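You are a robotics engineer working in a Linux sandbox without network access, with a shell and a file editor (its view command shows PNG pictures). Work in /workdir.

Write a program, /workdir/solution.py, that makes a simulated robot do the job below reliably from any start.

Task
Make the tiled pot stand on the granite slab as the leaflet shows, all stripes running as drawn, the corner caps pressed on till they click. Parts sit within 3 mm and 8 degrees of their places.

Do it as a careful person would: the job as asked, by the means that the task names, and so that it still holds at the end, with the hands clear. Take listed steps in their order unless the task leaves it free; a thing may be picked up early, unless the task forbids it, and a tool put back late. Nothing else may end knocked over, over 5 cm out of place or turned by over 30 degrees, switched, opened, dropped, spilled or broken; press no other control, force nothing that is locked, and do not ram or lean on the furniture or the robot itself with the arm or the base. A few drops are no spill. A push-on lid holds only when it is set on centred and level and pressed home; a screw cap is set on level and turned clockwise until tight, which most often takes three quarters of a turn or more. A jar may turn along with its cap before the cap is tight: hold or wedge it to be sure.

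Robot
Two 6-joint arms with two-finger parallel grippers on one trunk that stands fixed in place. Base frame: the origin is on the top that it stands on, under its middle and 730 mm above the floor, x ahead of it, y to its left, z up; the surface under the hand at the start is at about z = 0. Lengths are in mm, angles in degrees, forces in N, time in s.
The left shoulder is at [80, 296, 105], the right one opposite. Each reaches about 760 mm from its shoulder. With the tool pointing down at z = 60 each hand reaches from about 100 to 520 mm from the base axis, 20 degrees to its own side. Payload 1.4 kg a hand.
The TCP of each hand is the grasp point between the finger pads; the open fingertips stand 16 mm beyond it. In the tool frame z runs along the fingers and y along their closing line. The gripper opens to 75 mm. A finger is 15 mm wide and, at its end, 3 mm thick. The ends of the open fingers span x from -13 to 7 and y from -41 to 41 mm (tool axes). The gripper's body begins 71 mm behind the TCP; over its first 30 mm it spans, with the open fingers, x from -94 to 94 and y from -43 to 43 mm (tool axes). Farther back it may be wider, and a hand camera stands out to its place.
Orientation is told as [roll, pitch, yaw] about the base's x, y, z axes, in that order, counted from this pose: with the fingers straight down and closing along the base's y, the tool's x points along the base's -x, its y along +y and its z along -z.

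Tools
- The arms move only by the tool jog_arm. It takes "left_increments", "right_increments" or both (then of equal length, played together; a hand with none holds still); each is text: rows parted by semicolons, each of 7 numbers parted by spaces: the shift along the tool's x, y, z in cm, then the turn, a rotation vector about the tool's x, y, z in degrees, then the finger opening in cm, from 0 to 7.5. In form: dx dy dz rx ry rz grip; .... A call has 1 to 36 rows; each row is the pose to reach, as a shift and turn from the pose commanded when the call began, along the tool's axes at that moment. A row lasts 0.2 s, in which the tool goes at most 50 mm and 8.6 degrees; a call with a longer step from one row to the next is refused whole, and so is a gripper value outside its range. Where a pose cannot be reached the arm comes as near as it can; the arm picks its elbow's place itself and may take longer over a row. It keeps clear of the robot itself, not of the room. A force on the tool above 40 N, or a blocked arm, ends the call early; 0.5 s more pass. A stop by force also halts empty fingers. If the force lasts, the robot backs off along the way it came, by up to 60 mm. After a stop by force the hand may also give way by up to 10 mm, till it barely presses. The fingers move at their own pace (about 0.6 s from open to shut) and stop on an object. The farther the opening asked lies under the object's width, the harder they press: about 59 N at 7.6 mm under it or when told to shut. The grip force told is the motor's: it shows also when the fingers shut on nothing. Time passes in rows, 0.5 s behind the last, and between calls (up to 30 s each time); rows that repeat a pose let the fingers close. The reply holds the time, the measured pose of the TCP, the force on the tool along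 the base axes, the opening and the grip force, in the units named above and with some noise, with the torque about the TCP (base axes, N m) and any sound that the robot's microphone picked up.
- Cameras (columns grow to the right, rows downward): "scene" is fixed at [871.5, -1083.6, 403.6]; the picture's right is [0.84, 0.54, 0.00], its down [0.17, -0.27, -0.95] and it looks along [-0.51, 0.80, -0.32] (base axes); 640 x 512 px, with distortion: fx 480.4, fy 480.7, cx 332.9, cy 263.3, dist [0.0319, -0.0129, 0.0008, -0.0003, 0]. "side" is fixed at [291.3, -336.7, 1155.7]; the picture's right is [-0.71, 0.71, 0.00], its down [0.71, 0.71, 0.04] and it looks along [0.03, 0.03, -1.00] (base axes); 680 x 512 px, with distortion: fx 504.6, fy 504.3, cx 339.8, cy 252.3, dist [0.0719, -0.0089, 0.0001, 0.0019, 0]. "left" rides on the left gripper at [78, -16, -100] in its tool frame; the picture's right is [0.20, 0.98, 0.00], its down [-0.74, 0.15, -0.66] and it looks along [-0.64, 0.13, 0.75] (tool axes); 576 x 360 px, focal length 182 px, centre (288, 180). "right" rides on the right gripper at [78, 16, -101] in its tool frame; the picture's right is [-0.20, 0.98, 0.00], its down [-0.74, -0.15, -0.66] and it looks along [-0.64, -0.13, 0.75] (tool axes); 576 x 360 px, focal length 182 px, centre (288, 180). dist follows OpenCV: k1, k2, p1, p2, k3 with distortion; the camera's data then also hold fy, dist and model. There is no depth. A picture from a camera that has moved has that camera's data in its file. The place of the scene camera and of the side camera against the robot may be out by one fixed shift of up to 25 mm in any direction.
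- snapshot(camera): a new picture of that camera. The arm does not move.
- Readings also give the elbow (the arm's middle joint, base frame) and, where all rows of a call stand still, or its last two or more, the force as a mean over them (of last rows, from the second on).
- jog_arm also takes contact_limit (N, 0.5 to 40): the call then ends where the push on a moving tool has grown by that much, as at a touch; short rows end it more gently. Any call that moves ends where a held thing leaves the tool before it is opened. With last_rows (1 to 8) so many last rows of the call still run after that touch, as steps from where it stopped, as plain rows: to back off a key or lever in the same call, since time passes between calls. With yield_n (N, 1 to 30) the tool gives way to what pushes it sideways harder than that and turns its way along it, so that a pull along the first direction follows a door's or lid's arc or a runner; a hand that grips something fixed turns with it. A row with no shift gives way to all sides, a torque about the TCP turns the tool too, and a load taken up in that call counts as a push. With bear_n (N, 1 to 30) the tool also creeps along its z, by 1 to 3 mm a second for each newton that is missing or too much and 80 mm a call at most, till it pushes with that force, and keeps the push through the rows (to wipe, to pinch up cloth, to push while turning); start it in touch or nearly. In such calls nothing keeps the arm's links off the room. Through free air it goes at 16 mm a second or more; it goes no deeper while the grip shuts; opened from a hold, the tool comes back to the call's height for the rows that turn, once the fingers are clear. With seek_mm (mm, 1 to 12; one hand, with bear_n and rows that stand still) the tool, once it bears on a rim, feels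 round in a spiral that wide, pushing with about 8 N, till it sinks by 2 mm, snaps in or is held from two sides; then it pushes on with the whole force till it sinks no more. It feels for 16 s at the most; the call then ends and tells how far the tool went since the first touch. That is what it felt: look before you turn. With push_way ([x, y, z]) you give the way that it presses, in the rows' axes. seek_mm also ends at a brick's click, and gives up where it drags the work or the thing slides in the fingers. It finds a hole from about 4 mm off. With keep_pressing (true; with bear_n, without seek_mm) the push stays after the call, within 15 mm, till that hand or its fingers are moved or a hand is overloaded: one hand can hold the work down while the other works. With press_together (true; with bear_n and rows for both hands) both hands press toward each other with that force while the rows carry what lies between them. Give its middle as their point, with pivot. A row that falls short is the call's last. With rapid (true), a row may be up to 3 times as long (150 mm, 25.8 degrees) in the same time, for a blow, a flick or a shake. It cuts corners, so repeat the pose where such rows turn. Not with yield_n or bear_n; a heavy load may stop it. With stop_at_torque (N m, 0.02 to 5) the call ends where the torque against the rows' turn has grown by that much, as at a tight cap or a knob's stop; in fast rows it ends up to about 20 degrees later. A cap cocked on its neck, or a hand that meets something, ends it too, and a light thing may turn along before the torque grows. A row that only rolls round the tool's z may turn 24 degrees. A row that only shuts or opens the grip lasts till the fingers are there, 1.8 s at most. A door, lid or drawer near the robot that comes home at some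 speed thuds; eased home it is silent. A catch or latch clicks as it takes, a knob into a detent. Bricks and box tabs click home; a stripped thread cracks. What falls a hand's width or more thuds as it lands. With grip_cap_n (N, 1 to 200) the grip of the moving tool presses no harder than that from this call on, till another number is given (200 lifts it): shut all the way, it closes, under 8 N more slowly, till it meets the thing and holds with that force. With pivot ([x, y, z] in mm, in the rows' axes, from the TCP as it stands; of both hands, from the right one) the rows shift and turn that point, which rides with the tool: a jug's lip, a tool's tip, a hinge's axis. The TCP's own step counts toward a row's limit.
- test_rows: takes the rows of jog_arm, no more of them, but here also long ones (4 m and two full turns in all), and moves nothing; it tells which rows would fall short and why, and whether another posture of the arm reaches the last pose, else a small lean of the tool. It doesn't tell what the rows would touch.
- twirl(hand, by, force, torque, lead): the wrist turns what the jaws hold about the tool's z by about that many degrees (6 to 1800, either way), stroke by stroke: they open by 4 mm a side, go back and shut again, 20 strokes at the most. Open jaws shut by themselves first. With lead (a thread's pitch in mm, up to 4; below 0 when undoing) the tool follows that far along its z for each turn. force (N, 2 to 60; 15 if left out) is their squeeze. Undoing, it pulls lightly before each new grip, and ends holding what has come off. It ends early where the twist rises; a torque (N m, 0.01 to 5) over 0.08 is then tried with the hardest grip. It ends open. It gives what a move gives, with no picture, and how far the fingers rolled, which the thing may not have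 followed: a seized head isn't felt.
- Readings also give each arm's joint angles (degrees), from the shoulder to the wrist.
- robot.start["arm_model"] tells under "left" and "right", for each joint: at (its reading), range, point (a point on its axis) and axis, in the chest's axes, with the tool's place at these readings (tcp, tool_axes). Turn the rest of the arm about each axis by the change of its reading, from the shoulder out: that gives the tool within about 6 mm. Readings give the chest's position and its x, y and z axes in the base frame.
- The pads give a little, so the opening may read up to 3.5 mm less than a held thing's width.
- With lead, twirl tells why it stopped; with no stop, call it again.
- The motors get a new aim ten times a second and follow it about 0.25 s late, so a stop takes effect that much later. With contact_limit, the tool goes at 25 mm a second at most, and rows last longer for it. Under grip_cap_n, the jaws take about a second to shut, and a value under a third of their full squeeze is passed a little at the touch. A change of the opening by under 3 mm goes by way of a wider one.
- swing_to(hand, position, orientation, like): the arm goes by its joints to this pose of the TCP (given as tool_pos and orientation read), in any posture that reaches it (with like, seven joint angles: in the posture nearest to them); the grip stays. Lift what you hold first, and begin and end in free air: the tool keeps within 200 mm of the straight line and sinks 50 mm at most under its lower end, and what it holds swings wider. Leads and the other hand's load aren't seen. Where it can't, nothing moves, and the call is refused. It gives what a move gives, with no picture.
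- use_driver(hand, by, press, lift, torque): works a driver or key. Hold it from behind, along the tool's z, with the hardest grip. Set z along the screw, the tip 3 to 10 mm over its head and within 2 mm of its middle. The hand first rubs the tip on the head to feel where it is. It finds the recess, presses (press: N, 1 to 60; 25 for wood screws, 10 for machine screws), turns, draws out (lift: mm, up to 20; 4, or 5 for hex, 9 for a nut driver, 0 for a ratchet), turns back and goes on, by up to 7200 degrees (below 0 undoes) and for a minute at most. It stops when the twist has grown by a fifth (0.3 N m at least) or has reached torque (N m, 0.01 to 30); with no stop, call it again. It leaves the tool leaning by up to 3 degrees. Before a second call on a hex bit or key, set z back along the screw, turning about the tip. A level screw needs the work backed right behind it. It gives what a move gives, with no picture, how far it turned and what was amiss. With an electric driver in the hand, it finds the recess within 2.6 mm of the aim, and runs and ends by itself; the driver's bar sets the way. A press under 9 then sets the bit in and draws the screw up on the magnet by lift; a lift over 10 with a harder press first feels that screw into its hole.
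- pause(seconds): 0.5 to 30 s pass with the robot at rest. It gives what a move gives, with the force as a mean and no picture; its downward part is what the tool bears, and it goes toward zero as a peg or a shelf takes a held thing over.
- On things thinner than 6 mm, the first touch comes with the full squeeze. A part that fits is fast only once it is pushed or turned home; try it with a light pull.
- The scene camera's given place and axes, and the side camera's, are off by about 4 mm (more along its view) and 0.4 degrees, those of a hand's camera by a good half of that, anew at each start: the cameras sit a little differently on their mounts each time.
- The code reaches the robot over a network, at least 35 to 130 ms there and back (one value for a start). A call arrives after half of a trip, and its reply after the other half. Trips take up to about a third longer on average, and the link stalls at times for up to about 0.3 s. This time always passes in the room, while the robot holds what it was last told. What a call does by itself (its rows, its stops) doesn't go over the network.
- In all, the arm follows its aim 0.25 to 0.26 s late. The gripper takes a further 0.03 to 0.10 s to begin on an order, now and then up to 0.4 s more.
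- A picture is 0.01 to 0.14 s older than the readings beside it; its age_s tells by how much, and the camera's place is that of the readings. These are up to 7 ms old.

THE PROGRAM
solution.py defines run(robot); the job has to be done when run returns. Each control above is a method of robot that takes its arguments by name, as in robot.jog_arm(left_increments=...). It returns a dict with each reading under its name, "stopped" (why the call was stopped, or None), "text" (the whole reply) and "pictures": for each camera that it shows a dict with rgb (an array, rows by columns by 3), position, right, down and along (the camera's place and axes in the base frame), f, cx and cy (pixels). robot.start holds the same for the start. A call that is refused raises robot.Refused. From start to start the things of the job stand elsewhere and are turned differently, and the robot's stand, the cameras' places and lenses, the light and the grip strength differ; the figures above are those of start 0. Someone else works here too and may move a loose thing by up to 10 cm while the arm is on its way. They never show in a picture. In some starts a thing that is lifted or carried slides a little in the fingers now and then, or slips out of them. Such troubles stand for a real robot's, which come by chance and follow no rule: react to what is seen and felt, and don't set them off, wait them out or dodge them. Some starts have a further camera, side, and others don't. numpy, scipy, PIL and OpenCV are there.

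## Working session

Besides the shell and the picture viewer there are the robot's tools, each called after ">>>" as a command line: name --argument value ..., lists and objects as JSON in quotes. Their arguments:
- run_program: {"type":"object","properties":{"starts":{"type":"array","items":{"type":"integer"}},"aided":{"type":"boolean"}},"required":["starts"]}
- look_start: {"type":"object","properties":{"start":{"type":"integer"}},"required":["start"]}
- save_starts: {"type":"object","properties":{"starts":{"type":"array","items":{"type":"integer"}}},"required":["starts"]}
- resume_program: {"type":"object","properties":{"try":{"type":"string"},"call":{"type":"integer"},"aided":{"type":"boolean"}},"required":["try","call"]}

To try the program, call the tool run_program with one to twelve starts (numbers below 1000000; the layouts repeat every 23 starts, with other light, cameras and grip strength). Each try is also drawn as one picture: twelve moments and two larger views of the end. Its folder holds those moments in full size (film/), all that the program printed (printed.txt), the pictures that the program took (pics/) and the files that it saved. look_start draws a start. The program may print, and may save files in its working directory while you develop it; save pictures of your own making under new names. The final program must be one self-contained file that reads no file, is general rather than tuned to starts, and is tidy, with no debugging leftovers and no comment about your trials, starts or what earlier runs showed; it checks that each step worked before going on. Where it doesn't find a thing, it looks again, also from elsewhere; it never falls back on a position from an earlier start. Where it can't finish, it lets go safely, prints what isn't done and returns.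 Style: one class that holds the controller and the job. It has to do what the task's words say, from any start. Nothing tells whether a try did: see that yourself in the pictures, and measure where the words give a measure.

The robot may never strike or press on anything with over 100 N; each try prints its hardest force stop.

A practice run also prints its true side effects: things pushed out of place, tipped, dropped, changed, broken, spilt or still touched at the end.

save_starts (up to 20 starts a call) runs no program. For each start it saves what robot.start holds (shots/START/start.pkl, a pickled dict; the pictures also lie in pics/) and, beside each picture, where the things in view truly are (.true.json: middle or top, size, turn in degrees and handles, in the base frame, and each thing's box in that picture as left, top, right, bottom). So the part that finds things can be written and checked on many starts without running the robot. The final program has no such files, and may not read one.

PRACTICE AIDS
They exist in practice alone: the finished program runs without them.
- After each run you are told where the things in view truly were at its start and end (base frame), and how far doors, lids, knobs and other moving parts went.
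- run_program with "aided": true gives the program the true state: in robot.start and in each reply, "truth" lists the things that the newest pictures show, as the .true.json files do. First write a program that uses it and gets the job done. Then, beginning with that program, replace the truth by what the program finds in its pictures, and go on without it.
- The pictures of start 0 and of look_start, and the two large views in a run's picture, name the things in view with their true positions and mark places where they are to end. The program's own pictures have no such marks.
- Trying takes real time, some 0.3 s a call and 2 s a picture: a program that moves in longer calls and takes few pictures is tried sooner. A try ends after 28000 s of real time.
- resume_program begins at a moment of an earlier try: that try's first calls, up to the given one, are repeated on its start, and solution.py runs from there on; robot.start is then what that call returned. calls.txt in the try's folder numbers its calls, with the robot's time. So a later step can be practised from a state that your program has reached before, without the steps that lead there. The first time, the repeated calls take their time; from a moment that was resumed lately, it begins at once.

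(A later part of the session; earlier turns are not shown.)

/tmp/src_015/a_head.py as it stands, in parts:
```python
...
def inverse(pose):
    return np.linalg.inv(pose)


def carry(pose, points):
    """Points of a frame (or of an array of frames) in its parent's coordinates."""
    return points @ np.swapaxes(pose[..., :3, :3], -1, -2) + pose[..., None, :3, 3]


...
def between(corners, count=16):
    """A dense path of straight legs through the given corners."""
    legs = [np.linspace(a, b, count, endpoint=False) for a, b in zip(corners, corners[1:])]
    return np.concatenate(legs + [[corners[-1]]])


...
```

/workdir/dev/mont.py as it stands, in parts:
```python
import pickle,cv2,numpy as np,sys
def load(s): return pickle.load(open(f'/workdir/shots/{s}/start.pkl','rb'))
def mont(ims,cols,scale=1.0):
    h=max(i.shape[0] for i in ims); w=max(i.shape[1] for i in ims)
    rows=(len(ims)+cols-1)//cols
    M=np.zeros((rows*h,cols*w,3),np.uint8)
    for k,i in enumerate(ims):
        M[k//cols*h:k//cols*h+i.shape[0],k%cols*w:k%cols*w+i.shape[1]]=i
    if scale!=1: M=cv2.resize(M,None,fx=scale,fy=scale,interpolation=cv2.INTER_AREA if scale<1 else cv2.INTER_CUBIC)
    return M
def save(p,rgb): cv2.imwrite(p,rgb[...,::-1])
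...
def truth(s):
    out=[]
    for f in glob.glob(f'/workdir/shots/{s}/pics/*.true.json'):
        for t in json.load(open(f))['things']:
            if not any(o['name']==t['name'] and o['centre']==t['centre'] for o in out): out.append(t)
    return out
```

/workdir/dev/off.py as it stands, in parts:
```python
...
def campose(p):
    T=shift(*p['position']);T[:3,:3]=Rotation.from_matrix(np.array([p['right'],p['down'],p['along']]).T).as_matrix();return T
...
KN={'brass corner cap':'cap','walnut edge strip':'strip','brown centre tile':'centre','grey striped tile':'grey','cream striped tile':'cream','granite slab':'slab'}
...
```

```bash
cd /workdir/dev; cat src/g_work.py src/h_run.py
```

```text
    # ------------------------------------------------------------------------ measuring
    def sight_part(self, view, part, slack):
        """Measures a known part anew in a close view; forgets it if it is not there."""
        yaw = 0.01 if part.kind == "cap" else slack
        raised = self.is_raised(part)
        if not raised:
            found = fit_part(view, part.kind, levelled(part.pose, 0), (slack, slack, 2, 0.4, 0.4, yaw),
                             (slack + 2, 4, 2.5, 1.5))
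        else:
            found = fit_part(view, part.kind, part.pose, (slack, slack, 3, 3, 3, yaw),
                             (slack + 2, 4, 2.5, 1.5))
        debug("part", part.kind, to_vector(inverse(part.pose) @ found.pose), "z", float(found.pose[2, 3]), float(found.share), float(found.likeness))  #dbg
        double = raised and any(part is known for known in self.parts) and self.is_placed(view, found)
        if found.share > 0.45 and found.likeness > (0.5 if found.share > 0.8 else 0.7) and not double:
            part.pose, part.sharpness = found.pose, found.sharpness
            return True
        self.drop(part)
        self.doubt(part.pose)
        self.note_parts(view, 300, part.kind if raised else None)
        return False

    def sight_held(self, view):
        """How the part lies in the tool's frame; it may have slid or swung between the pads."""
        held = view.arm.held
        strip = held.kind == "strip"
        tight = (2.5, 0.5, 0.7, 0.3, 0.4, 0.5) if strip else (2.5, 1, 1, 0.4, 1, 0.8)
        firm, free = (fit_part(view, held.kind, view.tool @ held.pose, spread, reaches,
                               pivot=inverse(held.pose) @ shift(z=TIP - 3))
                      for spread, reaches in ((tight, (5, 3, 2, 1.5)),
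                                              ((6, 1, 3, 0.6, 7, 0.8), (10, 7, 4, 2.5, 1.5))))
        debug("held", to_vector(inverse(view.tool) @ firm.pose @ inverse(held.pose)), float(firm.share), to_vector(inverse(view.tool) @ free.pose @ inverse(held.pose)), float(free.share), float(firm.likeness))  #dbg
        if free.share > firm.share + (0.25 if strip else 0.12) and not (strip and firm.share > 0.6):
            held.pose = inverse(view.tool) @ free.pose
            return held.pose
        return inverse(view.tool) @ firm.pose

    def sight_slab(self, view, guess, slack):
        """The slab's pose as this view has it, wherever it may have been moved; or None."""
        fit = fit_slab(view, guess, self.placed, (slack, slack, 1 + slack / 3, 0.4, 0.4, slack / 3),
                       (slack + 1, 3, 2, 1.5))
        debug("slab", to_vector(inverse(guess) @ view.camera @ fit.pose), fit.count, float(fit.share), getattr(fit, "groups", 0))  #dbg
        if not fit.sound:
            other = find_slab(view, self.placed, heading(guess) + np.arange(-36, 37, 6), 60)
            debug("slab sought", other and (to_vector(inverse(guess) @ view.camera @ other.pose), other.count, other.share, other.groups))  #dbg
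            if other is not None and other.count >= fit.count:
                fit = other
            elif fit.share < 0.7 or fit.count < 50:
                return None
        self.slab = levelled(view.camera @ fit.pose, 0)
        return view.camera @ fit.pose

    def overlook_slab(self, arm, tries=5):
        """Yields views from above the slab, each from elsewhere, with the slab's pose in them."""
        points = carry(self.slab, np.array([(x, y, SLAB_TOP) for x in (-100, 0, 100)
                                            for y in (-100, 0, 100)]))
        sharp = sharpness(arm, self.lookouts, points)
        worth = (sharp > 0).mean(axis=1) ** 2 * np.minimum(sharp, 0.8).mean(axis=1)
        for _ in range(tries):
            view = self.visit(arm, worth)
            if view is None:
                return
            worth *= np.minimum(length((self.lookouts - view.q) / (40, 35, 40, 25, 20, 70)) / 1.5, 1)
            slab = self.sight_slab(view, self.slab, 6)
            if slab is not None:
                yield view, slab

    # ------------------------------------------------------------------------ fetching
    def approach(self, arm, part, hold):
        """Brings the tool above its hold on a part and looks; tells whether the part is there."""
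        hover = [joints_for(arm, shift(z=z) @ part.pose @ hold) for z in (44, 34)]
        there = (self.travel(arm, next((q for q in hover if joint_room(q) > 1), hover[-1]))
                 and self.sight_part(self.look(arm), part, 6))
        if not there:
            self.failed_picks.append((arm, part.pose @ hold))
        return there

    def pick(self, arm, part, grasp):
        """Takes a loose part up, once the fingers are seen to stand right beside it."""
        self.take_over(arm)
        size, q = width(part.kind), joints_for(arm, part.pose @ grasp)
        self.rise(arm, CARRY_HEIGHT - 6, 8)
        arm.grip = next((size + extra for extra in (20, 13)
                         if self.elbow_room(arm, q, size + extra, part) > 5), size + 7)
        if not self.approach(arm, part, grasp):
            return
        trim = np.zeros(3)
        for leeway in (1, 1.2, 1.5, 2, 0):
            if not leeway or not self.descend(arm, shift(*trim) @ part.pose @ grasp, 16):
                self.failed_picks.append((arm, part.pose @ grasp))
                return
            view = self.look(arm)
            if not self.sight_part(view, part, 3):
                return
            miss = ((view.tool - part.pose @ grasp) @ (0, 0, TIP, 1))[:3]
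            debug("pick miss", miss, arm.force)  #dbg
            if length(miss[:2]) < 3 * leeway and abs(miss[2] + 0.5) < 1.3 * leeway:
                break
            trim = np.clip(trim - 0.4 * (miss + (0, 0, 0.5)), -3, 3)
        self.set_grip(arm, size - 8)
        debug("closed", arm.opening)  #dbg
        if not -3.5 < arm.opening - size < 1.5:
            self.failed_picks.append((arm, part.pose @ grasp))
            self.set_grip(arm, size + 10)
            return
        self.drop(part)
        off = to_vector(inverse(tool_pose(arm, arm.q)) @ part.pose @ grasp)
        arm.held = Record(kind=part.kind, tries=0,    # the pads centre and square the part
                          pose=from_vector(off * (1, 0, 1, 0, 1, 0)) @ inverse(grasp))
        self.rise(arm)

    def press(self, arm, part, poke, push, move=(0, 0, 0)):
        """Sets the shut fingertips on a part, bears down and slides them by move."""
        self.take_over(arm)
        self.rise(arm, CARRY_HEIGHT - 6, 8)
        arm.grip = 0.0
        before = part.pose
        if not self.approach(arm, part, poke) or length((part.pose - before)[:2, 3]) > 15:
            return False
        tool = levelled(part.pose, part.pose[2, 3]) @ poke
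        if self.descend(arm, tool, 14, push) and np.any(move):
            self.play(arm, self.line(arm, shift(z=-push) @ tool, move, 3 + length(move) / 25))
        debug("pressed", arm.force, (inverse(tool) @ tool_pose(arm, arm.q))[:3, 3], (tool_pose(arm, arm.q) - tool)[:3, 3], move)  #dbg
        self.rise(arm)
        return True

    def shove(self, arm, part, poke, move):
        """Pushes a part over the table with the shut fingertips and looks where it has gone."""
        debug("shove", part.kind, arm.name, part.pose[:2, 3], move, float(180 - lean(poke)), (poke @ shift(z=TIP))[:3, 3])  #dbg
        tool = part.pose @ poke
        if self.press(arm, part, poke, 3, move):
            self.failed_picks.append((arm, tool))
            part.pose = shift(*move * (1 - RUN_UP / length(move))) @ part.pose
            self.rise(arm, 80)
            self.sight_part(self.look(arm), part, 6)

    def prod(self, part, push, move=(0, 0, 0)):
        """Presses a part on the slab with whichever arm is best placed."""
        costs = [self.poke_costs(arm, part, move=move) + 3 * (arm is not self.active) for arm in self.arms]
        which, index = np.unravel_index(np.argmin(costs), np.shape(costs))
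        return np.isfinite(np.min(costs)) and self.press(self.arms[which], part, pokes()[0][index],
                                                         push, move)

    def fetch(self, kind):
        """One step toward having a part of this kind in a hand."""
        choice = self.choose_pick(kind)
        if choice is not None:
            return self.pick(*choice)
        choice = self.choose_shove(kind)
        return self.search(kind) if choice is None else self.shove(*choice)

    # ------------------------------------------------------------------------ placing
    def release(self, arm, pose, inserted=False):
        """Lets go of a part that stands at this pose, with no wider opening than there is room."""
        kind, arm.held = arm.held.kind, None
        tips = carry(tool_pose(arm, arm.q), finger_skin(width(kind) + 8))
        tight = any(box_distance(tips, part.pose, half_size(part.kind)).min() < 1
                    for part in self.on_slab())
        self.set_grip(arm, width(kind) + (1.5 if tight else 8), ease=True)
        debug("opened", arm.opening)  #dbg
        self.rise(arm)
        self.parts.append(loose_part(kind, pose, inserted=inserted))

    def insert(self, arm, slot, place):
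        """Lowers the held part into its place and lets go only once it has gone in."""
        kind = slot.kind
        barrier = RIDGE if kind in TILES else PIN_TOP - SLAB_TOP
        slab, slot.failures = self.slab, slot.failures + 1
        hover = shift(z=CARRY_HEIGHT - SLAB_TOP) @ slab @ place @ inverse(arm.held.pose)
        if not self.travel(arm, joints_for(arm, hover)):
            return
        bias, trim, blocked = np.eye(4), np.zeros(2), 0
        for attempt in range(8):
            if arm.held is None:
                return
            view = self.look(arm)
            seen = view.tool @ bias @ self.sight_held(view)
            slab = self.sight_slab(view, slab, 2 if attempt else 6)
            if slab is None:
                next(self.overlook_slab(arm), None)
                return
            goal = slab @ place
            *aside, height = (inverse(goal) @ seen)[:3, 3]
            debug("MISS", slot.kind, attempt, to_vector(inverse(goal) @ seen), arm.force)  #dbg
            if length(aside) > 20:
                return
            if attempt > 1:
                if kind == "cap":         # too small for its distance to be told by its size
                    aside = (along_ray(view, seen, goal[2, 3] + 1) - goal)[:2, 3]
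                if (height < 4.6 and length(aside) < (2.2 if kind == "cap" else 2.8)
                        or kind in TILES and attempt > 2 and height < 7 and length(aside) < 1.5):
                    return self.release(arm, self.slab @ place, inserted=True)
                blocked += height > barrier + 5.5
                if blocked > 1:           # something lies there already
                    return
                trim = np.clip(0.4 * trim + 0.6 * ((tool - view.tool) @ (0, 0, TIP, 1))[:2], -3, 3)
                if kind == "cap" and 4.6 <= height:
                    true = along_ray(view, seen, goal[2, 3] + barrier)     # it rests on the stud
                    if height < 11:
                        bias, seen = inverse(view.tool) @ true @ inverse(seen) @ view.tool @ bias, true
            tool = shift(*trim) @ goal @ inverse(seen) @ view.tool
            if attempt == 0:
                self.descend(arm, shift(z=barrier + 4) @ tool, 9)
            elif attempt in (4, 6) and kind not in TILES and height < barrier + 2:
                down = -inverse(tool)[:3, 2]
                self.play(arm, np.array([arm.q] * 3), bear_n=6, seek_mm=3, push_way=down.tolist())
            else:
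                self.descend(arm, tool, barrier + 10, push=4)

    def set_down(self, arm):
        """Puts the held part where it can be taken up with a better grasp."""
        kind = arm.held.kind
        spot, _ = self.free_spot(arm, kind, inverse(arm.held.pose))
        if spot is None:
            raise RuntimeError(f"there is no room to set the {NAMES[kind]} down")
        debug("spot", spot[:2, 3])  #dbg
        tool = spot @ inverse(arm.held.pose)
        hover = joints_for(arm, shift(z=34) @ tool)
        if not self.travel(arm, hover) or arm.held is None:
            self.seen[length(self.ground - spot[:3, 3]) < 45] = 0
            return
        view = self.look(arm)
        self.note_parts(view, 250)
        if self.table_room(kind, spot[None])[0] > 5:
            self.descend(arm, spot @ inverse(self.sight_held(view)), 16, push=5)
            if arm.held is not None:
                self.release(arm, levelled(tool_pose(arm, arm.q) @ arm.held.pose, 0))

    def deliver(self, arm):
        """Takes the held part to the slab, or to the table if this grasp is no good there."""
        costs, places = self.slot_costs(arm, arm.held.kind, inverse(arm.held.pose)[None])
        if np.isfinite(costs[0]) and arm.held.tries < 3:
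            arm.held.tries += 1
            self.insert(arm, *places[0])
        else:
            self.set_down(arm)

    # ------------------------------------------------------------------------ checking
    def judge(self, view, slab, kind, place, inserted=False):
        """The part that a view shows near a place, and whether it is seated there.

        A cap or strip that rests on its pins fits the picture only well beside its place.  A strip
        that was seen going down over its pins need only be there still.
        """
        goal = slab @ place
        others = [part for part in self.on_slab() if length((part.pose - goal)[:2, 3]) > 10]
        free = (2, 2, 2.5, 3, 3, 0.01 if kind == "cap" else 2)
        home = {"cap": (2, 2, 0.7, 0.5, 0.5, 0.01), "strip": (1.5, 1.5, 0.5, 0.3, 0.3, 0.5)}
        found = fit_part(view, kind, goal, home.get(kind, free), (6, 4, 2.5, 1.5)[kind != "cap":], others)
        off = to_vector(inverse(goal) @ found.pose)
        if kind == "cap":
            found.seated = found.share > 0.78 and found.likeness > 0.6 and length(off[:2]) < 2
        elif kind == "strip":
            found.seated = (inserted and redness(view, goal) > 0.03
                            or found.share > 0.7 and found.likeness > 0.4 and length(off[:2]) < 2.5)
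        else:
            found.seated = (found.share > 0.5 and found.likeness > 0.6
                            and length(off[:2]) < 1.8 and off[2] < 2 and length(off[3:]) < 3)
        debug("JUDGE", kind, off, float(found.share), float(found.likeness), found.seated)  #dbg
        if not found.seated:
            found = fit_part(view, kind, goal, free, (6, 4, 2.5, 1.5), others)
            found.seated = False
            debug("judge free", kind, to_vector(inverse(goal) @ found.pose), float(found.share), float(found.likeness))  #dbg
        found.seen = found.seated or found.share > 0.5 and found.likeness > 0.6
        return found

    def at_slot(self, kind):
        """A (loose part, free slot, place) where such a part lies nearly right, or None."""
        for part, slot in itertools.product(self.loose(kind), self.slots):
            for place in slot.pose @ symmetries(kind) if slot.kind == kind else ():
                off = to_vector(inverse(self.slab @ place) @ part.pose)
                if length(off[:2]) < 7 and abs(off[5]) < 11 and part.nudges < 4:
                    return part, slot, place
        return None

    def views_of(self, pose):
        """Yields views of a place on the slab with the slab's pose in them, the nearest first."""
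        if length((tool_pose(self.active, self.active.q) - pose)[:2, 3]) < 60:
            view = self.look(self.active)
            slab = self.sight_slab(view, self.slab, 3)
            if slab is not None:
                yield view, slab
        yield from self.overlook_slab(self.take_over(self.nearest_arm()), 3)

    def fill(self, slot, place):
        """Takes a slot as done."""
        self.slots = [other for other in self.slots if other is not slot]
        self.placed.append(Record(kind=slot.kind, slot=slot, pose=place))
        seated = self.on_slab()[-1]
        self.parts = [part for part in self.parts
                      if part.kind != slot.kind or length((part.pose - seated.pose)[:2, 3]) > 9]

    def seat(self, part, slot, place):
        """Checks a part that lies at its place, and rubs a tile home that rides on a rib."""
        part.nudges += 1
        astray = None
        for view, slab in self.views_of(part.pose):
            found = self.judge(view, slab, part.kind, place, part.inserted)
            if found.seated or part.kind == "cap" and self.clicks > self.count("cap") and found.seen:
                self.drop(part)
                return self.fill(slot, place)
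            if found.seen and part.kind in TILES:
                part.pose = found.pose
                way = found.pose[:2, 2] * 20 + (slab @ place - found.pose)[:2, 3]
                return self.prod(part, 6, np.r_[(9 + 2 * part.nudges) * way / length(way), 0])
            astray = found if found.seen else astray
        if astray is None:
            self.drop(part)
            self.lost = part.pose
        else:
            part.pose, part.nudges = astray.pose, 4

    def count(self, kind):
        return sum(part.kind == kind for part in self.placed)

    def nearest_arm(self):
        return min(self.arms, key=lambda arm: length((arm.base - self.slab)[:2, 3]))

    def click_caps(self):
        """Presses the placed caps, the latest first, till as many clicks are heard as there are caps."""
        caps = [part for part in self.on_slab() if part.kind == "cap"]
        for push, cap in itertools.product((16, 30), caps[::-1]):
            if self.clicks < len(caps):
                self.prod(cap, push)

    def recover(self, kind):
        """Looks for a part that has left the fingers."""
        def nearby():
            return sum(length((part.pose - place)[:2, 3]) < 150 for part in self.loose(kind))

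        place, self.lost = levelled(self.lost, 0), None
        known, by_slab = nearby(), self.slab_gap(place[None, :3, 3])[0] < 100
        self.doubt(place)
        self.rise(self.active, 70)
        self.set_grip(self.active, OPEN)
        self.note_parts(self.look(self.active), 300, kind if by_slab else None)
        if by_slab and nearby() <= known:
            self.search_slab(kind)

    def inspect(self):
        """Looks the work over from several sides and reopens the places that are not right."""
        suspects = [part for part in self.placed if part.kind != "cap" or self.clicks < 4]
        for view, slab in self.overlook_slab(self.take_over(self.nearest_arm()), 4):
            suspects = [part for part in suspects
                        if not self.judge(view, slab, part.kind, part.pose, inserted=True).seated]
            if not suspects:
                return
        for part in suspects:
            debug("SUSPECT", part.kind, part.pose[:2, 3])  #dbg
            self.placed = [other for other in self.placed if other is not part]
            self.slots.append(part.slot)
            self.parts.append(loose_part(part.kind, self.slab @ part.pose))

    # ------------------------------------------------------------------------ the whole job
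    def step(self, kind):
        """Does the next thing toward filling a place of this kind."""
        keep(self, _DBG.n)  #dbg
        nearly = self.at_slot(kind)
        if self.active.held is not None:
            self.deliver(self.active)
        elif self.lost is not None:
            self.recover(kind)
        elif nearly is not None:
            caps = self.count("cap")
            self.seat(*nearly)
            if self.count("cap") > caps:
                self.click_caps()
        else:
            self.fetch(kind)

    def assemble(self):
        """Fills the places in the leaflet's order; stops at a step that cannot be finished."""
        for kind in STEPS:
            patience = 0
            while any(slot.kind == kind for slot in self.slots):
                left = len(self.slots)
                self.step(kind)
                patience = 0 if len(self.slots) < left else patience + 1
                if patience > PATIENCE:
                    raise RuntimeError(f"one {NAMES[kind]} could not be found or put in its place")
            self.click_caps()

    def work(self):
        try:
            if self.slab is None:
                self.survey()
            for _ in range(3):
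                self.assemble()
                self.inspect()
                if not self.slots:
                    break
        except RuntimeError as error:
            print("Stopped:", error)
            debug(_tb.format_exc())  #dbg
        self.withdraw()

    def withdraw(self):
        """Puts down what is held, takes the hands away and tells what is not done."""
        for arm in self.arms:
            for _ in range(3):
                if arm.held is not None:
                    with suppress(RuntimeError):
                        self.set_down(arm)
            if self.slab is not None:
                self.park(arm)
        for kind in STEPS:
            missing = sum(slot.kind == kind for slot in self.slots)
            if missing:
                print(f"Not done: {missing} x {NAMES[kind]} not in place")
        if self.clicks < self.count("cap"):
            print("Not done: a corner cap was not heard to click")


def run(robot):
    PotStandBuilder(robot).work()
```

```bash
cd /workdir/dev; cat harness.py; cat off.py; cat v.sh; cat sub.py; cat build.sh; cat shw.py; cat t63.py
```

```text
# ======================= dev harness
import pickle as _pk, time as _time, traceback as _tb, os as _os
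np.set_printoptions(precision=2, suppress=True, linewidth=200)
_DBG = Record(n=0, file=None, log=[], clock=0)
LIMIT = 1700; PATIENCE = 14
def debug(*a):
    line = f"[{_DBG.n}] " + " ".join(f"{x:.2f}" if isinstance(x, float) else str(x) for x in a)
    if _DBG.file: _DBG.file.write(line + "\n"); _DBG.file.flush()
    else: print(line)
class Logged:
    def __init__(s, robot):
        s.r = robot; s.Refused = robot.Refused; s.start = robot.start; s.f = open('log.pk', 'wb')
        _DBG.file = open('debug.txt', 'w'); s.put('start', {}, robot.start)
    def put(s, n, k, r):
        if isinstance(r, dict):
            r = dict(r); r['pictures'] = {c: {a: (cv2.imencode('.png', b)[1] if a == 'rgb' else b) for a, b in p.items()} for c, p in r.get('pictures', {}).items()}
        _pk.dump((n, k, r), s.f); s.f.flush()
    def __getattr__(s, n):
        def f(**k):
            _DBG.n += 1
            try: r = getattr(s.r, n)(**k)
            except s.Refused as e:
                s.put(n, k, str(e)); debug('refused', n, str(e)[:200]); raise
            s.put(n, k, r)
            if r.get('clock', 0) > LIMIT: raise TimeoutError('dev limit')
            return r
        return f
def keep(job, name):
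    if _DBG.file: _pk.dump({k: v for k, v in job.__dict__.items() if k != 'robot'}, open(f'state_{name}.pk', 'wb'))
def upgrade(j):
    for k, v in dict(clicks=0, lost=None, interest=np.ones(2211)).items(): j.__dict__.setdefault(k, v)
    for p in j.parts: p.__dict__.setdefault('nudges', 0); p.__dict__.setdefault('inserted', False)
    j.lookouts = lookout_postures()
def restore(job, path):
    r = job.robot; job.__dict__.update(_pk.load(open(path, 'rb'))); job.robot = r; job.__dict__.pop('views', None); upgrade(job)
    if 'clock' in r.start: job.read(r.start)
    for a in job.arms: a.unsure = True
def main(job): job.work()
def run(robot):
    job = PotStandBuilder(Logged(robot)); t = _time.process_time()
    try: main(job)
    except Exception: print(_tb.format_exc()[-700:]); debug(_tb.format_exc())
    keep(job, 'end'); debug('cpu', _time.process_time() - t, 'rss', __import__('resource').getrusage(0).ru_maxrss // 1024)
# offline helpers: from off import *
import glob,pickle,sys,os,time
exec(''.join(open(f).read() for f in sorted(glob.glob('/workdir/dev/src/*.py')))+open('/workdir/dev/harness.py').read())
from mont import mont,save,truth
def rundir(t): return sorted(glob.glob(f'/workdir/runs/{t}') or glob.glob(f'/workdir/runs/*_start{t}'))[-1]
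def readlog(d,decode=True):
    L=[];f=open(d+'/log.pk','rb')
    while True:
        try: n,k,r=pickle.load(f)
        except Exception: break
        if isinstance(r,dict) and decode:
            for p in r['pictures'].values(): p['rgb']=cv2.imdecode(p['rgb'],1)
        L.append((n,k,r))
    return L
class End(BaseException): pass
class Replay:
    class Refused(Exception): pass
    def __init__(s,d,until=10**9): s.L=readlog(d,False);s.start=s.L[0][2];s.i=0;s.until=until
    def __getattr__(s,n):
        def f(**k):
            s.i+=1;_DBG.n=s.i
            if s.i>=len(s.L) or s.i>s.until: raise End
            m,kk,r=s.L[s.i]
            if m!=n: print('diverged',s.i,m,n);raise End
            if isinstance(r,str): raise s.Refused(r)
            r=dict(r);r['pictures']={c:dict(p,rgb=cv2.imdecode(p['rgb'],1)) for c,p in r['pictures'].items()}
            return r
        return f
def campose(p):
    T=shift(*p['position']);T[:3,:3]=Rotation.from_matrix(np.array([p['right'],p['down'],p['along']]).T).as_matrix();return T
def dots(im,px,c,s=1):
    for u in px.reshape(-1,2):
        x,y=np.round((u+.5)*s-.5).astype(int)
        if 0<=x<im.shape[1] and 0<=y<im.shape[0]: im[y,x]=c
def state(d,name='end'):
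    j=PotStandBuilder.__new__(PotStandBuilder);j.__dict__.update(pickle.load(open(f'{d}/state_{name}.pk','rb')));upgrade(j);return j
import re
KN={'brass corner cap':'cap','walnut edge strip':'strip','brown centre tile':'centre','grey striped tile':'grey','cream striped tile':'cream','granite slab':'slab'}
def world_truth(s,j):
    T=truth(s%23);S=[t for t in T if 'slab' in t['name']][0];A=flat(*S['centre'][:2],S['yaw'])
    A=A@spin(2,90*round((heading(j.slab)-heading(A))/90));M=j.slab@inverse(A)
    return [(KN[t['name']],M@flat(*t['centre'][:2],t['yaw'])) for t in T if t['name'] in KN and 'slab' not in t['name']]
def thaw(j,v):
    v.image=v.image.astype(np.float32);j.situate(v);return v
def pic(L,i): 
    p=list(L[i][2]['pictures'].values())[0]['rgb'];return p if p.ndim==3 else cv2.imdecode(p,1)
def zoom(L,calls,box=(215,110,365,230),s=2.5,cols=3,f='a.png'):
    ims=[]
    for i in calls:
        im=cv2.resize(pic(L,i)[box[1]:box[3],box[0]:box[2]],None,fx=s,fy=s,interpolation=cv2.INTER_CUBIC);cv2.putText(im,str(i),(2,14),0,.5,(0,255,0));ims.append(im)
    save(f,mont(ims,cols))
def views_of(d,calls=None,j=None):
    """re-creates views from a log; yields (i, name, reply or view)"""
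    R=Replay(d);j=j or PotStandBuilder(R);j.robot=R;j.read(R.start)
    for i,(n,k,r) in enumerate(R.L):
        if i==0 or isinstance(r,str): continue
        if n=='snapshot':
            if k['camera'] in SIDES and (calls is None or i in calls): R.i=i-1;yield j,i,j.look(j.arms[k['camera']=='right'])
        elif 'clock' in r: j.read(r)
def states(d): return sorted(int(re.findall(r'_(\d+)\.pk',f)[0]) for f in glob.glob(d+'/state_*.pk') if re.findall(r'_(\d+)\.pk',f))
def at_calls(d,calls):
    """yields (job state before the step, call, view) for snapshot calls"""
    S=states(d)
    for j0,i,v in views_of(d,calls,state(d,'end')):
        j=state(d,max(x for x in S if x<i));arm=j.arms[v.arm.name=='right'];v.held=arm.held;v.arm=arm;j.situate(v)
        yield j,i,v
def overlay(v,fits,box=(188,70,388,230),s=4):
    im=cv2.resize(np.clip(v.image*1.3,0,255).astype(np.uint8),None,fx=s,fy=s,interpolation=cv2.INTER_CUBIC)
    for P,e,met in fits:
        for u,m in zip(project(carry(P,e[:,:3])),met): cv2.circle(im,tuple(np.round((u+.5)*s-.5).astype(int)),1,(0,255,0) if m else (255,0,0),-1)
    return im[box[1]*s:box[3]*s,box[0]*s:box[2]*s]
#!/bin/bash
# v.sh dir from to [pattern to drop]
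awk -F'[][]' -v a=$2 -v b=$3 '$2>=a && $2<=b' /workdir/runs/$1/debug.txt | grep -Ev "^\[[0-9]+\] (models|${4:-zzz})" | sed -E 's/\[\([0-9]+, .*//; s/ +/ /g; s/\[ /[/g; s/ \]/]/g' | awk '{k=$1 $2 $3; if(k!=p || $2!="no")print; p=k}' | cut -c1-170
def sub(p,*pairs):
    p='/workdir/dev/src/'+p;s=open(p).read()
    for a,b in pairs:
        assert s.count(a)==1,(p,a,s.count(a))
        s=s.replace(a,b)
    open(p,'w').write(s)
def cut(p,start,end,new):
    p='/workdir/dev/src/'+p;s=open(p).read();assert s.count(start)==1,(start,s.count(start))
    i=s.index(start);k=len(s) if end is None else s.index(end,i+1);open(p,'w').write(s[:i]+new+s[k:])
#!/bin/bash
# build.sh [final] [extra dev file]
cd /workdir/dev
if [ "$1" = final ]; then cat src/*.py | grep -v '#dbg' > ../solution.py
else (cat src/*.py; echo; cat harness.py; [ -n "$1" ] && cat "$1") > ../solution.py; fi
python3 -m py_compile ../solution.py && wc -l ../solution.py
from off import *
import off; off.debug=lambda *a:0
# shw.py run:call,call ... -> pictures with the known parts drawn in
ims=[]
for a in sys.argv[1:]:
    t,c=a.split(':');d=rundir(t if '_' in t else f'*_start{t}')
    for j,i,v in at_calls(d,[int(x) for x in c.split(',')]):
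        im=np.clip(v.image*1.2,0,255).astype(np.uint8).copy()
        for p in j.parts+j.on_slab():
            px=project(carry(inverse(v.camera)@p.pose,outline(p.kind)+(0,0,11)))
            for u in px: cv2.circle(im,tuple(np.round(u).astype(int)),1,(255,0,0),-1)
        cv2.putText(im,f'{t}:{i} {v.q.round(0)}',(2,14),0,.5,(0,255,0));ims.append(im)
save('a.png',mont(ims,min(3,len(ims))))
from off import *
import off, copy, sys
off.debug=lambda *a:0
off.keep=lambda *a:0
def pack(v):
    w=copy.copy(v); w.image=cv2.imencode('.png',np.uint8(v.image))[1]; w.clear=cv2.imencode('.png',np.uint8(v.clear))[1]
    w.arm=copy.copy(v.arm); w.arm.sights=[]; w.held=copy.deepcopy(v.held); return w
for s in sys.argv[1:]:
    d=rundir('015_start'+s);R=Replay(d);j=PotStandBuilder(R);out=[]
    sp,ss,sh,jd=j.sight_part,j.sight_slab,j.sight_held,j.judge
    def lite(): return Record(slab=j.slab.copy(),leaflet=j.leaflet,parts=copy.deepcopy(j.parts),placed=copy.deepcopy(j.placed))
    def sight_part(view,part,slack):
        rec=Record(what='part',call=view.call,view=pack(view),part=copy.deepcopy(part),slack=slack,job=lite())
        rec.ok=sp(view,part,slack);rec.after=part.pose.copy();out.append(rec);return rec.ok
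    def sight_held(view):
        rec=Record(what='held',call=view.call,view=pack(view),force=view.arm.force.copy(),job=lite());rec.pose=sh(view);out.append(rec);return rec.pose
    def sight_slab(view,guess,slack):
        r=ss(view,guess,slack)
        if out and out[-1].what=='held' and out[-1].call==view.call: out[-1].slab=r
        return r
    def judge(view,slab,kind,place,inserted=False):
        r=jd(view,slab,kind,place,inserted)
        out.append(Record(what='judge',call=view.call,view=pack(view),slab=slab,kind=kind,place=place,inserted=inserted,seated=r.seated,job=lite()));return r
    j.sight_part,j.sight_slab,j.sight_held,j.judge=sight_part,sight_slab,sight_held,judge
    try: j.work()
    except End: pass
    pickle.dump(out,open(f'rep/015_{s}.pk','wb'));print(s,R.i,len(R.L),len(out),flush=True)
```

View /workdir/start0/pics/000_scene.png

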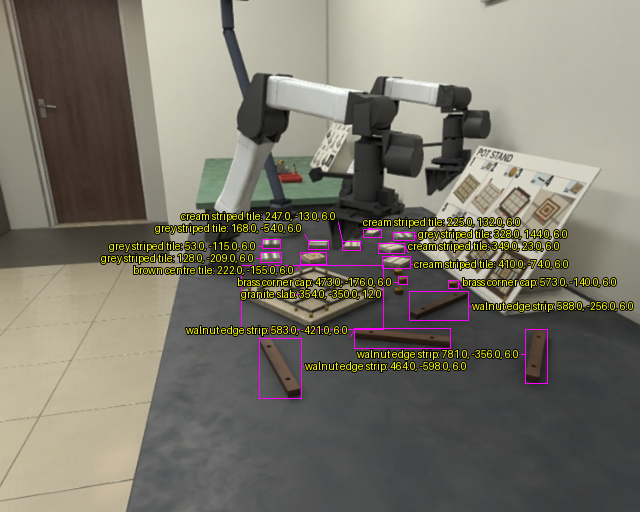

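```bash
cd /workdir; ls runs | tail -30; ls runs/015_start80; ls shots | head -50; cat shots/0/pics/*scene.true.json | head -80
```

```text
011_start6
011_start8
011_start9
012_start46
012_start47
012_start49
012_start51
012_start52
012_start55
012_start56
012_start57
012_start62
012_start65
012_start66
012_start67
013_start46
014_start46
014_start51
015_start69
015_start70
015_start71
015_start72
015_start73
015_start74
015_start76
015_start77
015_start78
015_start80
015_start81
015_start85
calls.txt
debug.txt
film
film.png
log.pk
pics
printed.txt
solution.py
state_104.pk
state_116.pk
state_125.pk
state_126.pk
state_138.pk
state_146.pk
state_154.pk
state_155.pk
state_162.pk
state_170.pk
state_171.pk
state_179.pk
state_187.pk
state_188.pk
state_198.pk
state_207.pk
state_208.pk
state_214.pk
state_226.pk
state_227.pk
state_230.pk
state_245.pk
state_265.pk
state_274.pk
state_275.pk
state_281.pk
state_289.pk
state_290.pk
state_302.pk
state_311.pk
state_312.pk
state_324.pk
state_335.pk
state_336.pk
state_342.pk
state_354.pk
state_365.pk
state_377.pk
state_382.pk
state_384.pk
state_432.pk
state_434.pk
state_436.pk
state_438.pk
state_442.pk
state_445.pk
state_447.pk
state_449.pk
state_63.pk
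state_70.pk
state_82.pk
state_83.pk
state_91.pk
state_99.pk
state_end.pk
0
1
10
11
12
13
14
15
16
17
18
19
2
20
21
22
23
24
25
26
27
28
29
3
30
31
32
33
34
35
36
37
38
39
4
5
6
7
8
9
{"time_s": 0.0, "things": [{"name": "granite slab", "centre": [354.0, -350.0, 12.0], "size": [204.0, 204.0, 24.0], "yaw": -101.0, "tilt": 0, "foot_top_z": [0.0, 24.0], "box": [241, 265, 383, 329]}, {"name": "brown centre tile", "centre": [222.0, -155.0, 6.0], "size": [48.0, 48.0, 11.0], "yaw": 66.0, "tilt": 0, "foot_top_z": [0.0, 11.0], "box": [300, 252, 326, 264]}, {"name": "grey striped tile", "centre": [328.0, 144.0, 6.0], "size": [48.0, 48.0, 11.0], "yaw": -51.0, "tilt": 0, "foot_top_z": [0.0, 11.0], "box": [393, 232, 414, 240]}, {"name": "grey striped tile", "centre": [168.0, -54.0, 6.0], "size": [48.0, 48.0, 11.0], "yaw": 28.0, "tilt": 0, "foot_top_z": [0.0, 11.0], "box": [308, 240, 328, 249]}, {"name": "grey striped tile", "centre": [53.0, -115.0, 6.0], "size": [48.0, 48.0, 11.0], "yaw": -52.0, "tilt": 0, "foot_top_z": [0.0, 11.0], "box": [262, 239, 280, 248]}, {"name": "grey striped tile", "centre": [128.0, -209.0, 6.0], "size": [48.0, 48.0, 11.0], "yaw": -47.0, "tilt": 0, "foot_top_z": [0.0, 11.0], "box": [260, 252, 281, 262]}, {"name": "cream striped tile", "centre": [410.0, -74.0, 6.0], "size": [48.0, 48.0, 11.0], "yaw": -94.0, "tilt": 0, "foot_top_z": [0.0, 11.0], "box": [382, 256, 410, 268]}, {"name": "cream striped tile", "centre": [225.0, 132.0, 6.0], "size": [48.0, 48.0, 11.0], "yaw": 179.0, "tilt": 0, "foot_top_z": [0.0, 11.0], "box": [363, 229, 381, 237]}, {"name": "cream striped tile", "centre": [349.0, 23.0, 6.0], "size": [48.0, 48.0, 11.0], "yaw": 69.0, "tilt": 0, "foot_top_z": [0.0, 11.0], "box": [378, 243, 404, 253]}, {"name": "cream striped tile", "centre": [247.0, -13.0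, 6.0], "size": [48.0, 48.0, 11.0], "yaw": -60.0, "tilt": 0, "foot_top_z": [0.0, 11.0], "box": [342, 241, 360, 250]}, {"name": "walnut edge strip", "centre": [583.0, -421.0, 6.0], "size": [156.0, 18.0, 11.0], "yaw": 21.0, "tilt": 0, "foot_top_z": [0.0, 11.0], "box": [354, 328, 450, 348]}, {"name": "walnut edge strip", "centre": [588.0, -256.0, 6.0], "size": [156.0, 18.0, 11.0], "yaw": -107.0, "tilt": 0, "foot_top_z": [0.0, 11.0], "box": [409, 291, 468, 320]}, {"name": "walnut edge strip", "centre": [464.0, -598.0, 6.0], "size": [156.0, 18.0, 11.0], "yaw": 145.0, "tilt": 0, "foot_top_z": [0.0, 11.0], "box": [259, 338, 301, 398]}, {"name": "walnut edge strip", "centre": [781.0, -356.0, 6.0], "size": [156.0, 18.0, 11.0], "yaw": -84.0, "tilt": 0, "foot_top_z": [0.0, 11.0], "box": [525, 329, 547, 383]}, {"name": "brass corner cap", "centre": [573.0, -140.0, 6.0], "size": [19.0, 19.0, 11.0], "yaw": -124.0, "tilt": 0, "foot_top_z": [0.0, 11.0], "box": [448, 280, 458, 288]}, {"name": "brass corner cap", "centre": [473.0, -176.0, 6.0], "size": [19.0, 19.0, 11.0], "yaw": -168.0, "tilt": 0, "foot_top_z": [0.0, 11.0], "box": [398, 276, 407, 284]}]}
```

```bash
cd /workdir/dev; cat mont.py; cat > t65.py <<'E'
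from off import *
import json
ims=[]
for s in range(23):
    S=pickle.load(open(f'/workdir/shots/{s}/start.pkl','rb'));p=S['pictures'].get('side') or S['pictures']['scene']
    T=truth(s)
    pts=[(0,0),(60,300),(60,-300)]+[t['centre'][:2] for t in T if t['name'] in KN]
    H=cv2.convexHull(np.float32(pts))[:,0]
    P=np.c_[between(list(H)+[H[0]],20),np.zeros(20*len(H)+1)]
    c=carry(inverse(campose(p)),P);px=c[:,:2]/c[:,2:]*p['f']+(p['cx'],p['cy'])
    im=p['rgb'].copy()
    for u in px: cv2.circle(im,tuple(np.round(u).astype(int)),2,(255,0,0),-1)
    cv2.putText(im,str(s),(2,24),0,1,(0,255,0),2);ims.append(cv2.resize(im,(340,256),interpolation=cv2.INTER_AREA))
save('a.png',mont(ims,6))
E
python3 t65.py
```

```text
import pickle,cv2,numpy as np,sys
def load(s): return pickle.load(open(f'/workdir/shots/{s}/start.pkl','rb'))
def mont(ims,cols,scale=1.0):
    h=max(i.shape[0] for i in ims); w=max(i.shape[1] for i in ims)
    rows=(len(ims)+cols-1)//cols
    M=np.zeros((rows*h,cols*w,3),np.uint8)
    for k,i in enumerate(ims):
        M[k//cols*h:k//cols*h+i.shape[0],k%cols*w:k%cols*w+i.shape[1]]=i
    if scale!=1: M=cv2.resize(M,None,fx=scale,fy=scale,interpolation=cv2.INTER_AREA if scale<1 else cv2.INTER_CUBIC)
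    return M
def save(p,rgb): cv2.imwrite(p,rgb[...,::-1])
import json,glob
def truth(s):
    out=[]
    for f in glob.glob(f'/workdir/shots/{s}/pics/*.true.json'):
        for t in json.load(open(f))['things']:
            if not any(o['name']==t['name'] and o['centre']==t['centre'] for o in out): out.append(t)
    return out
```

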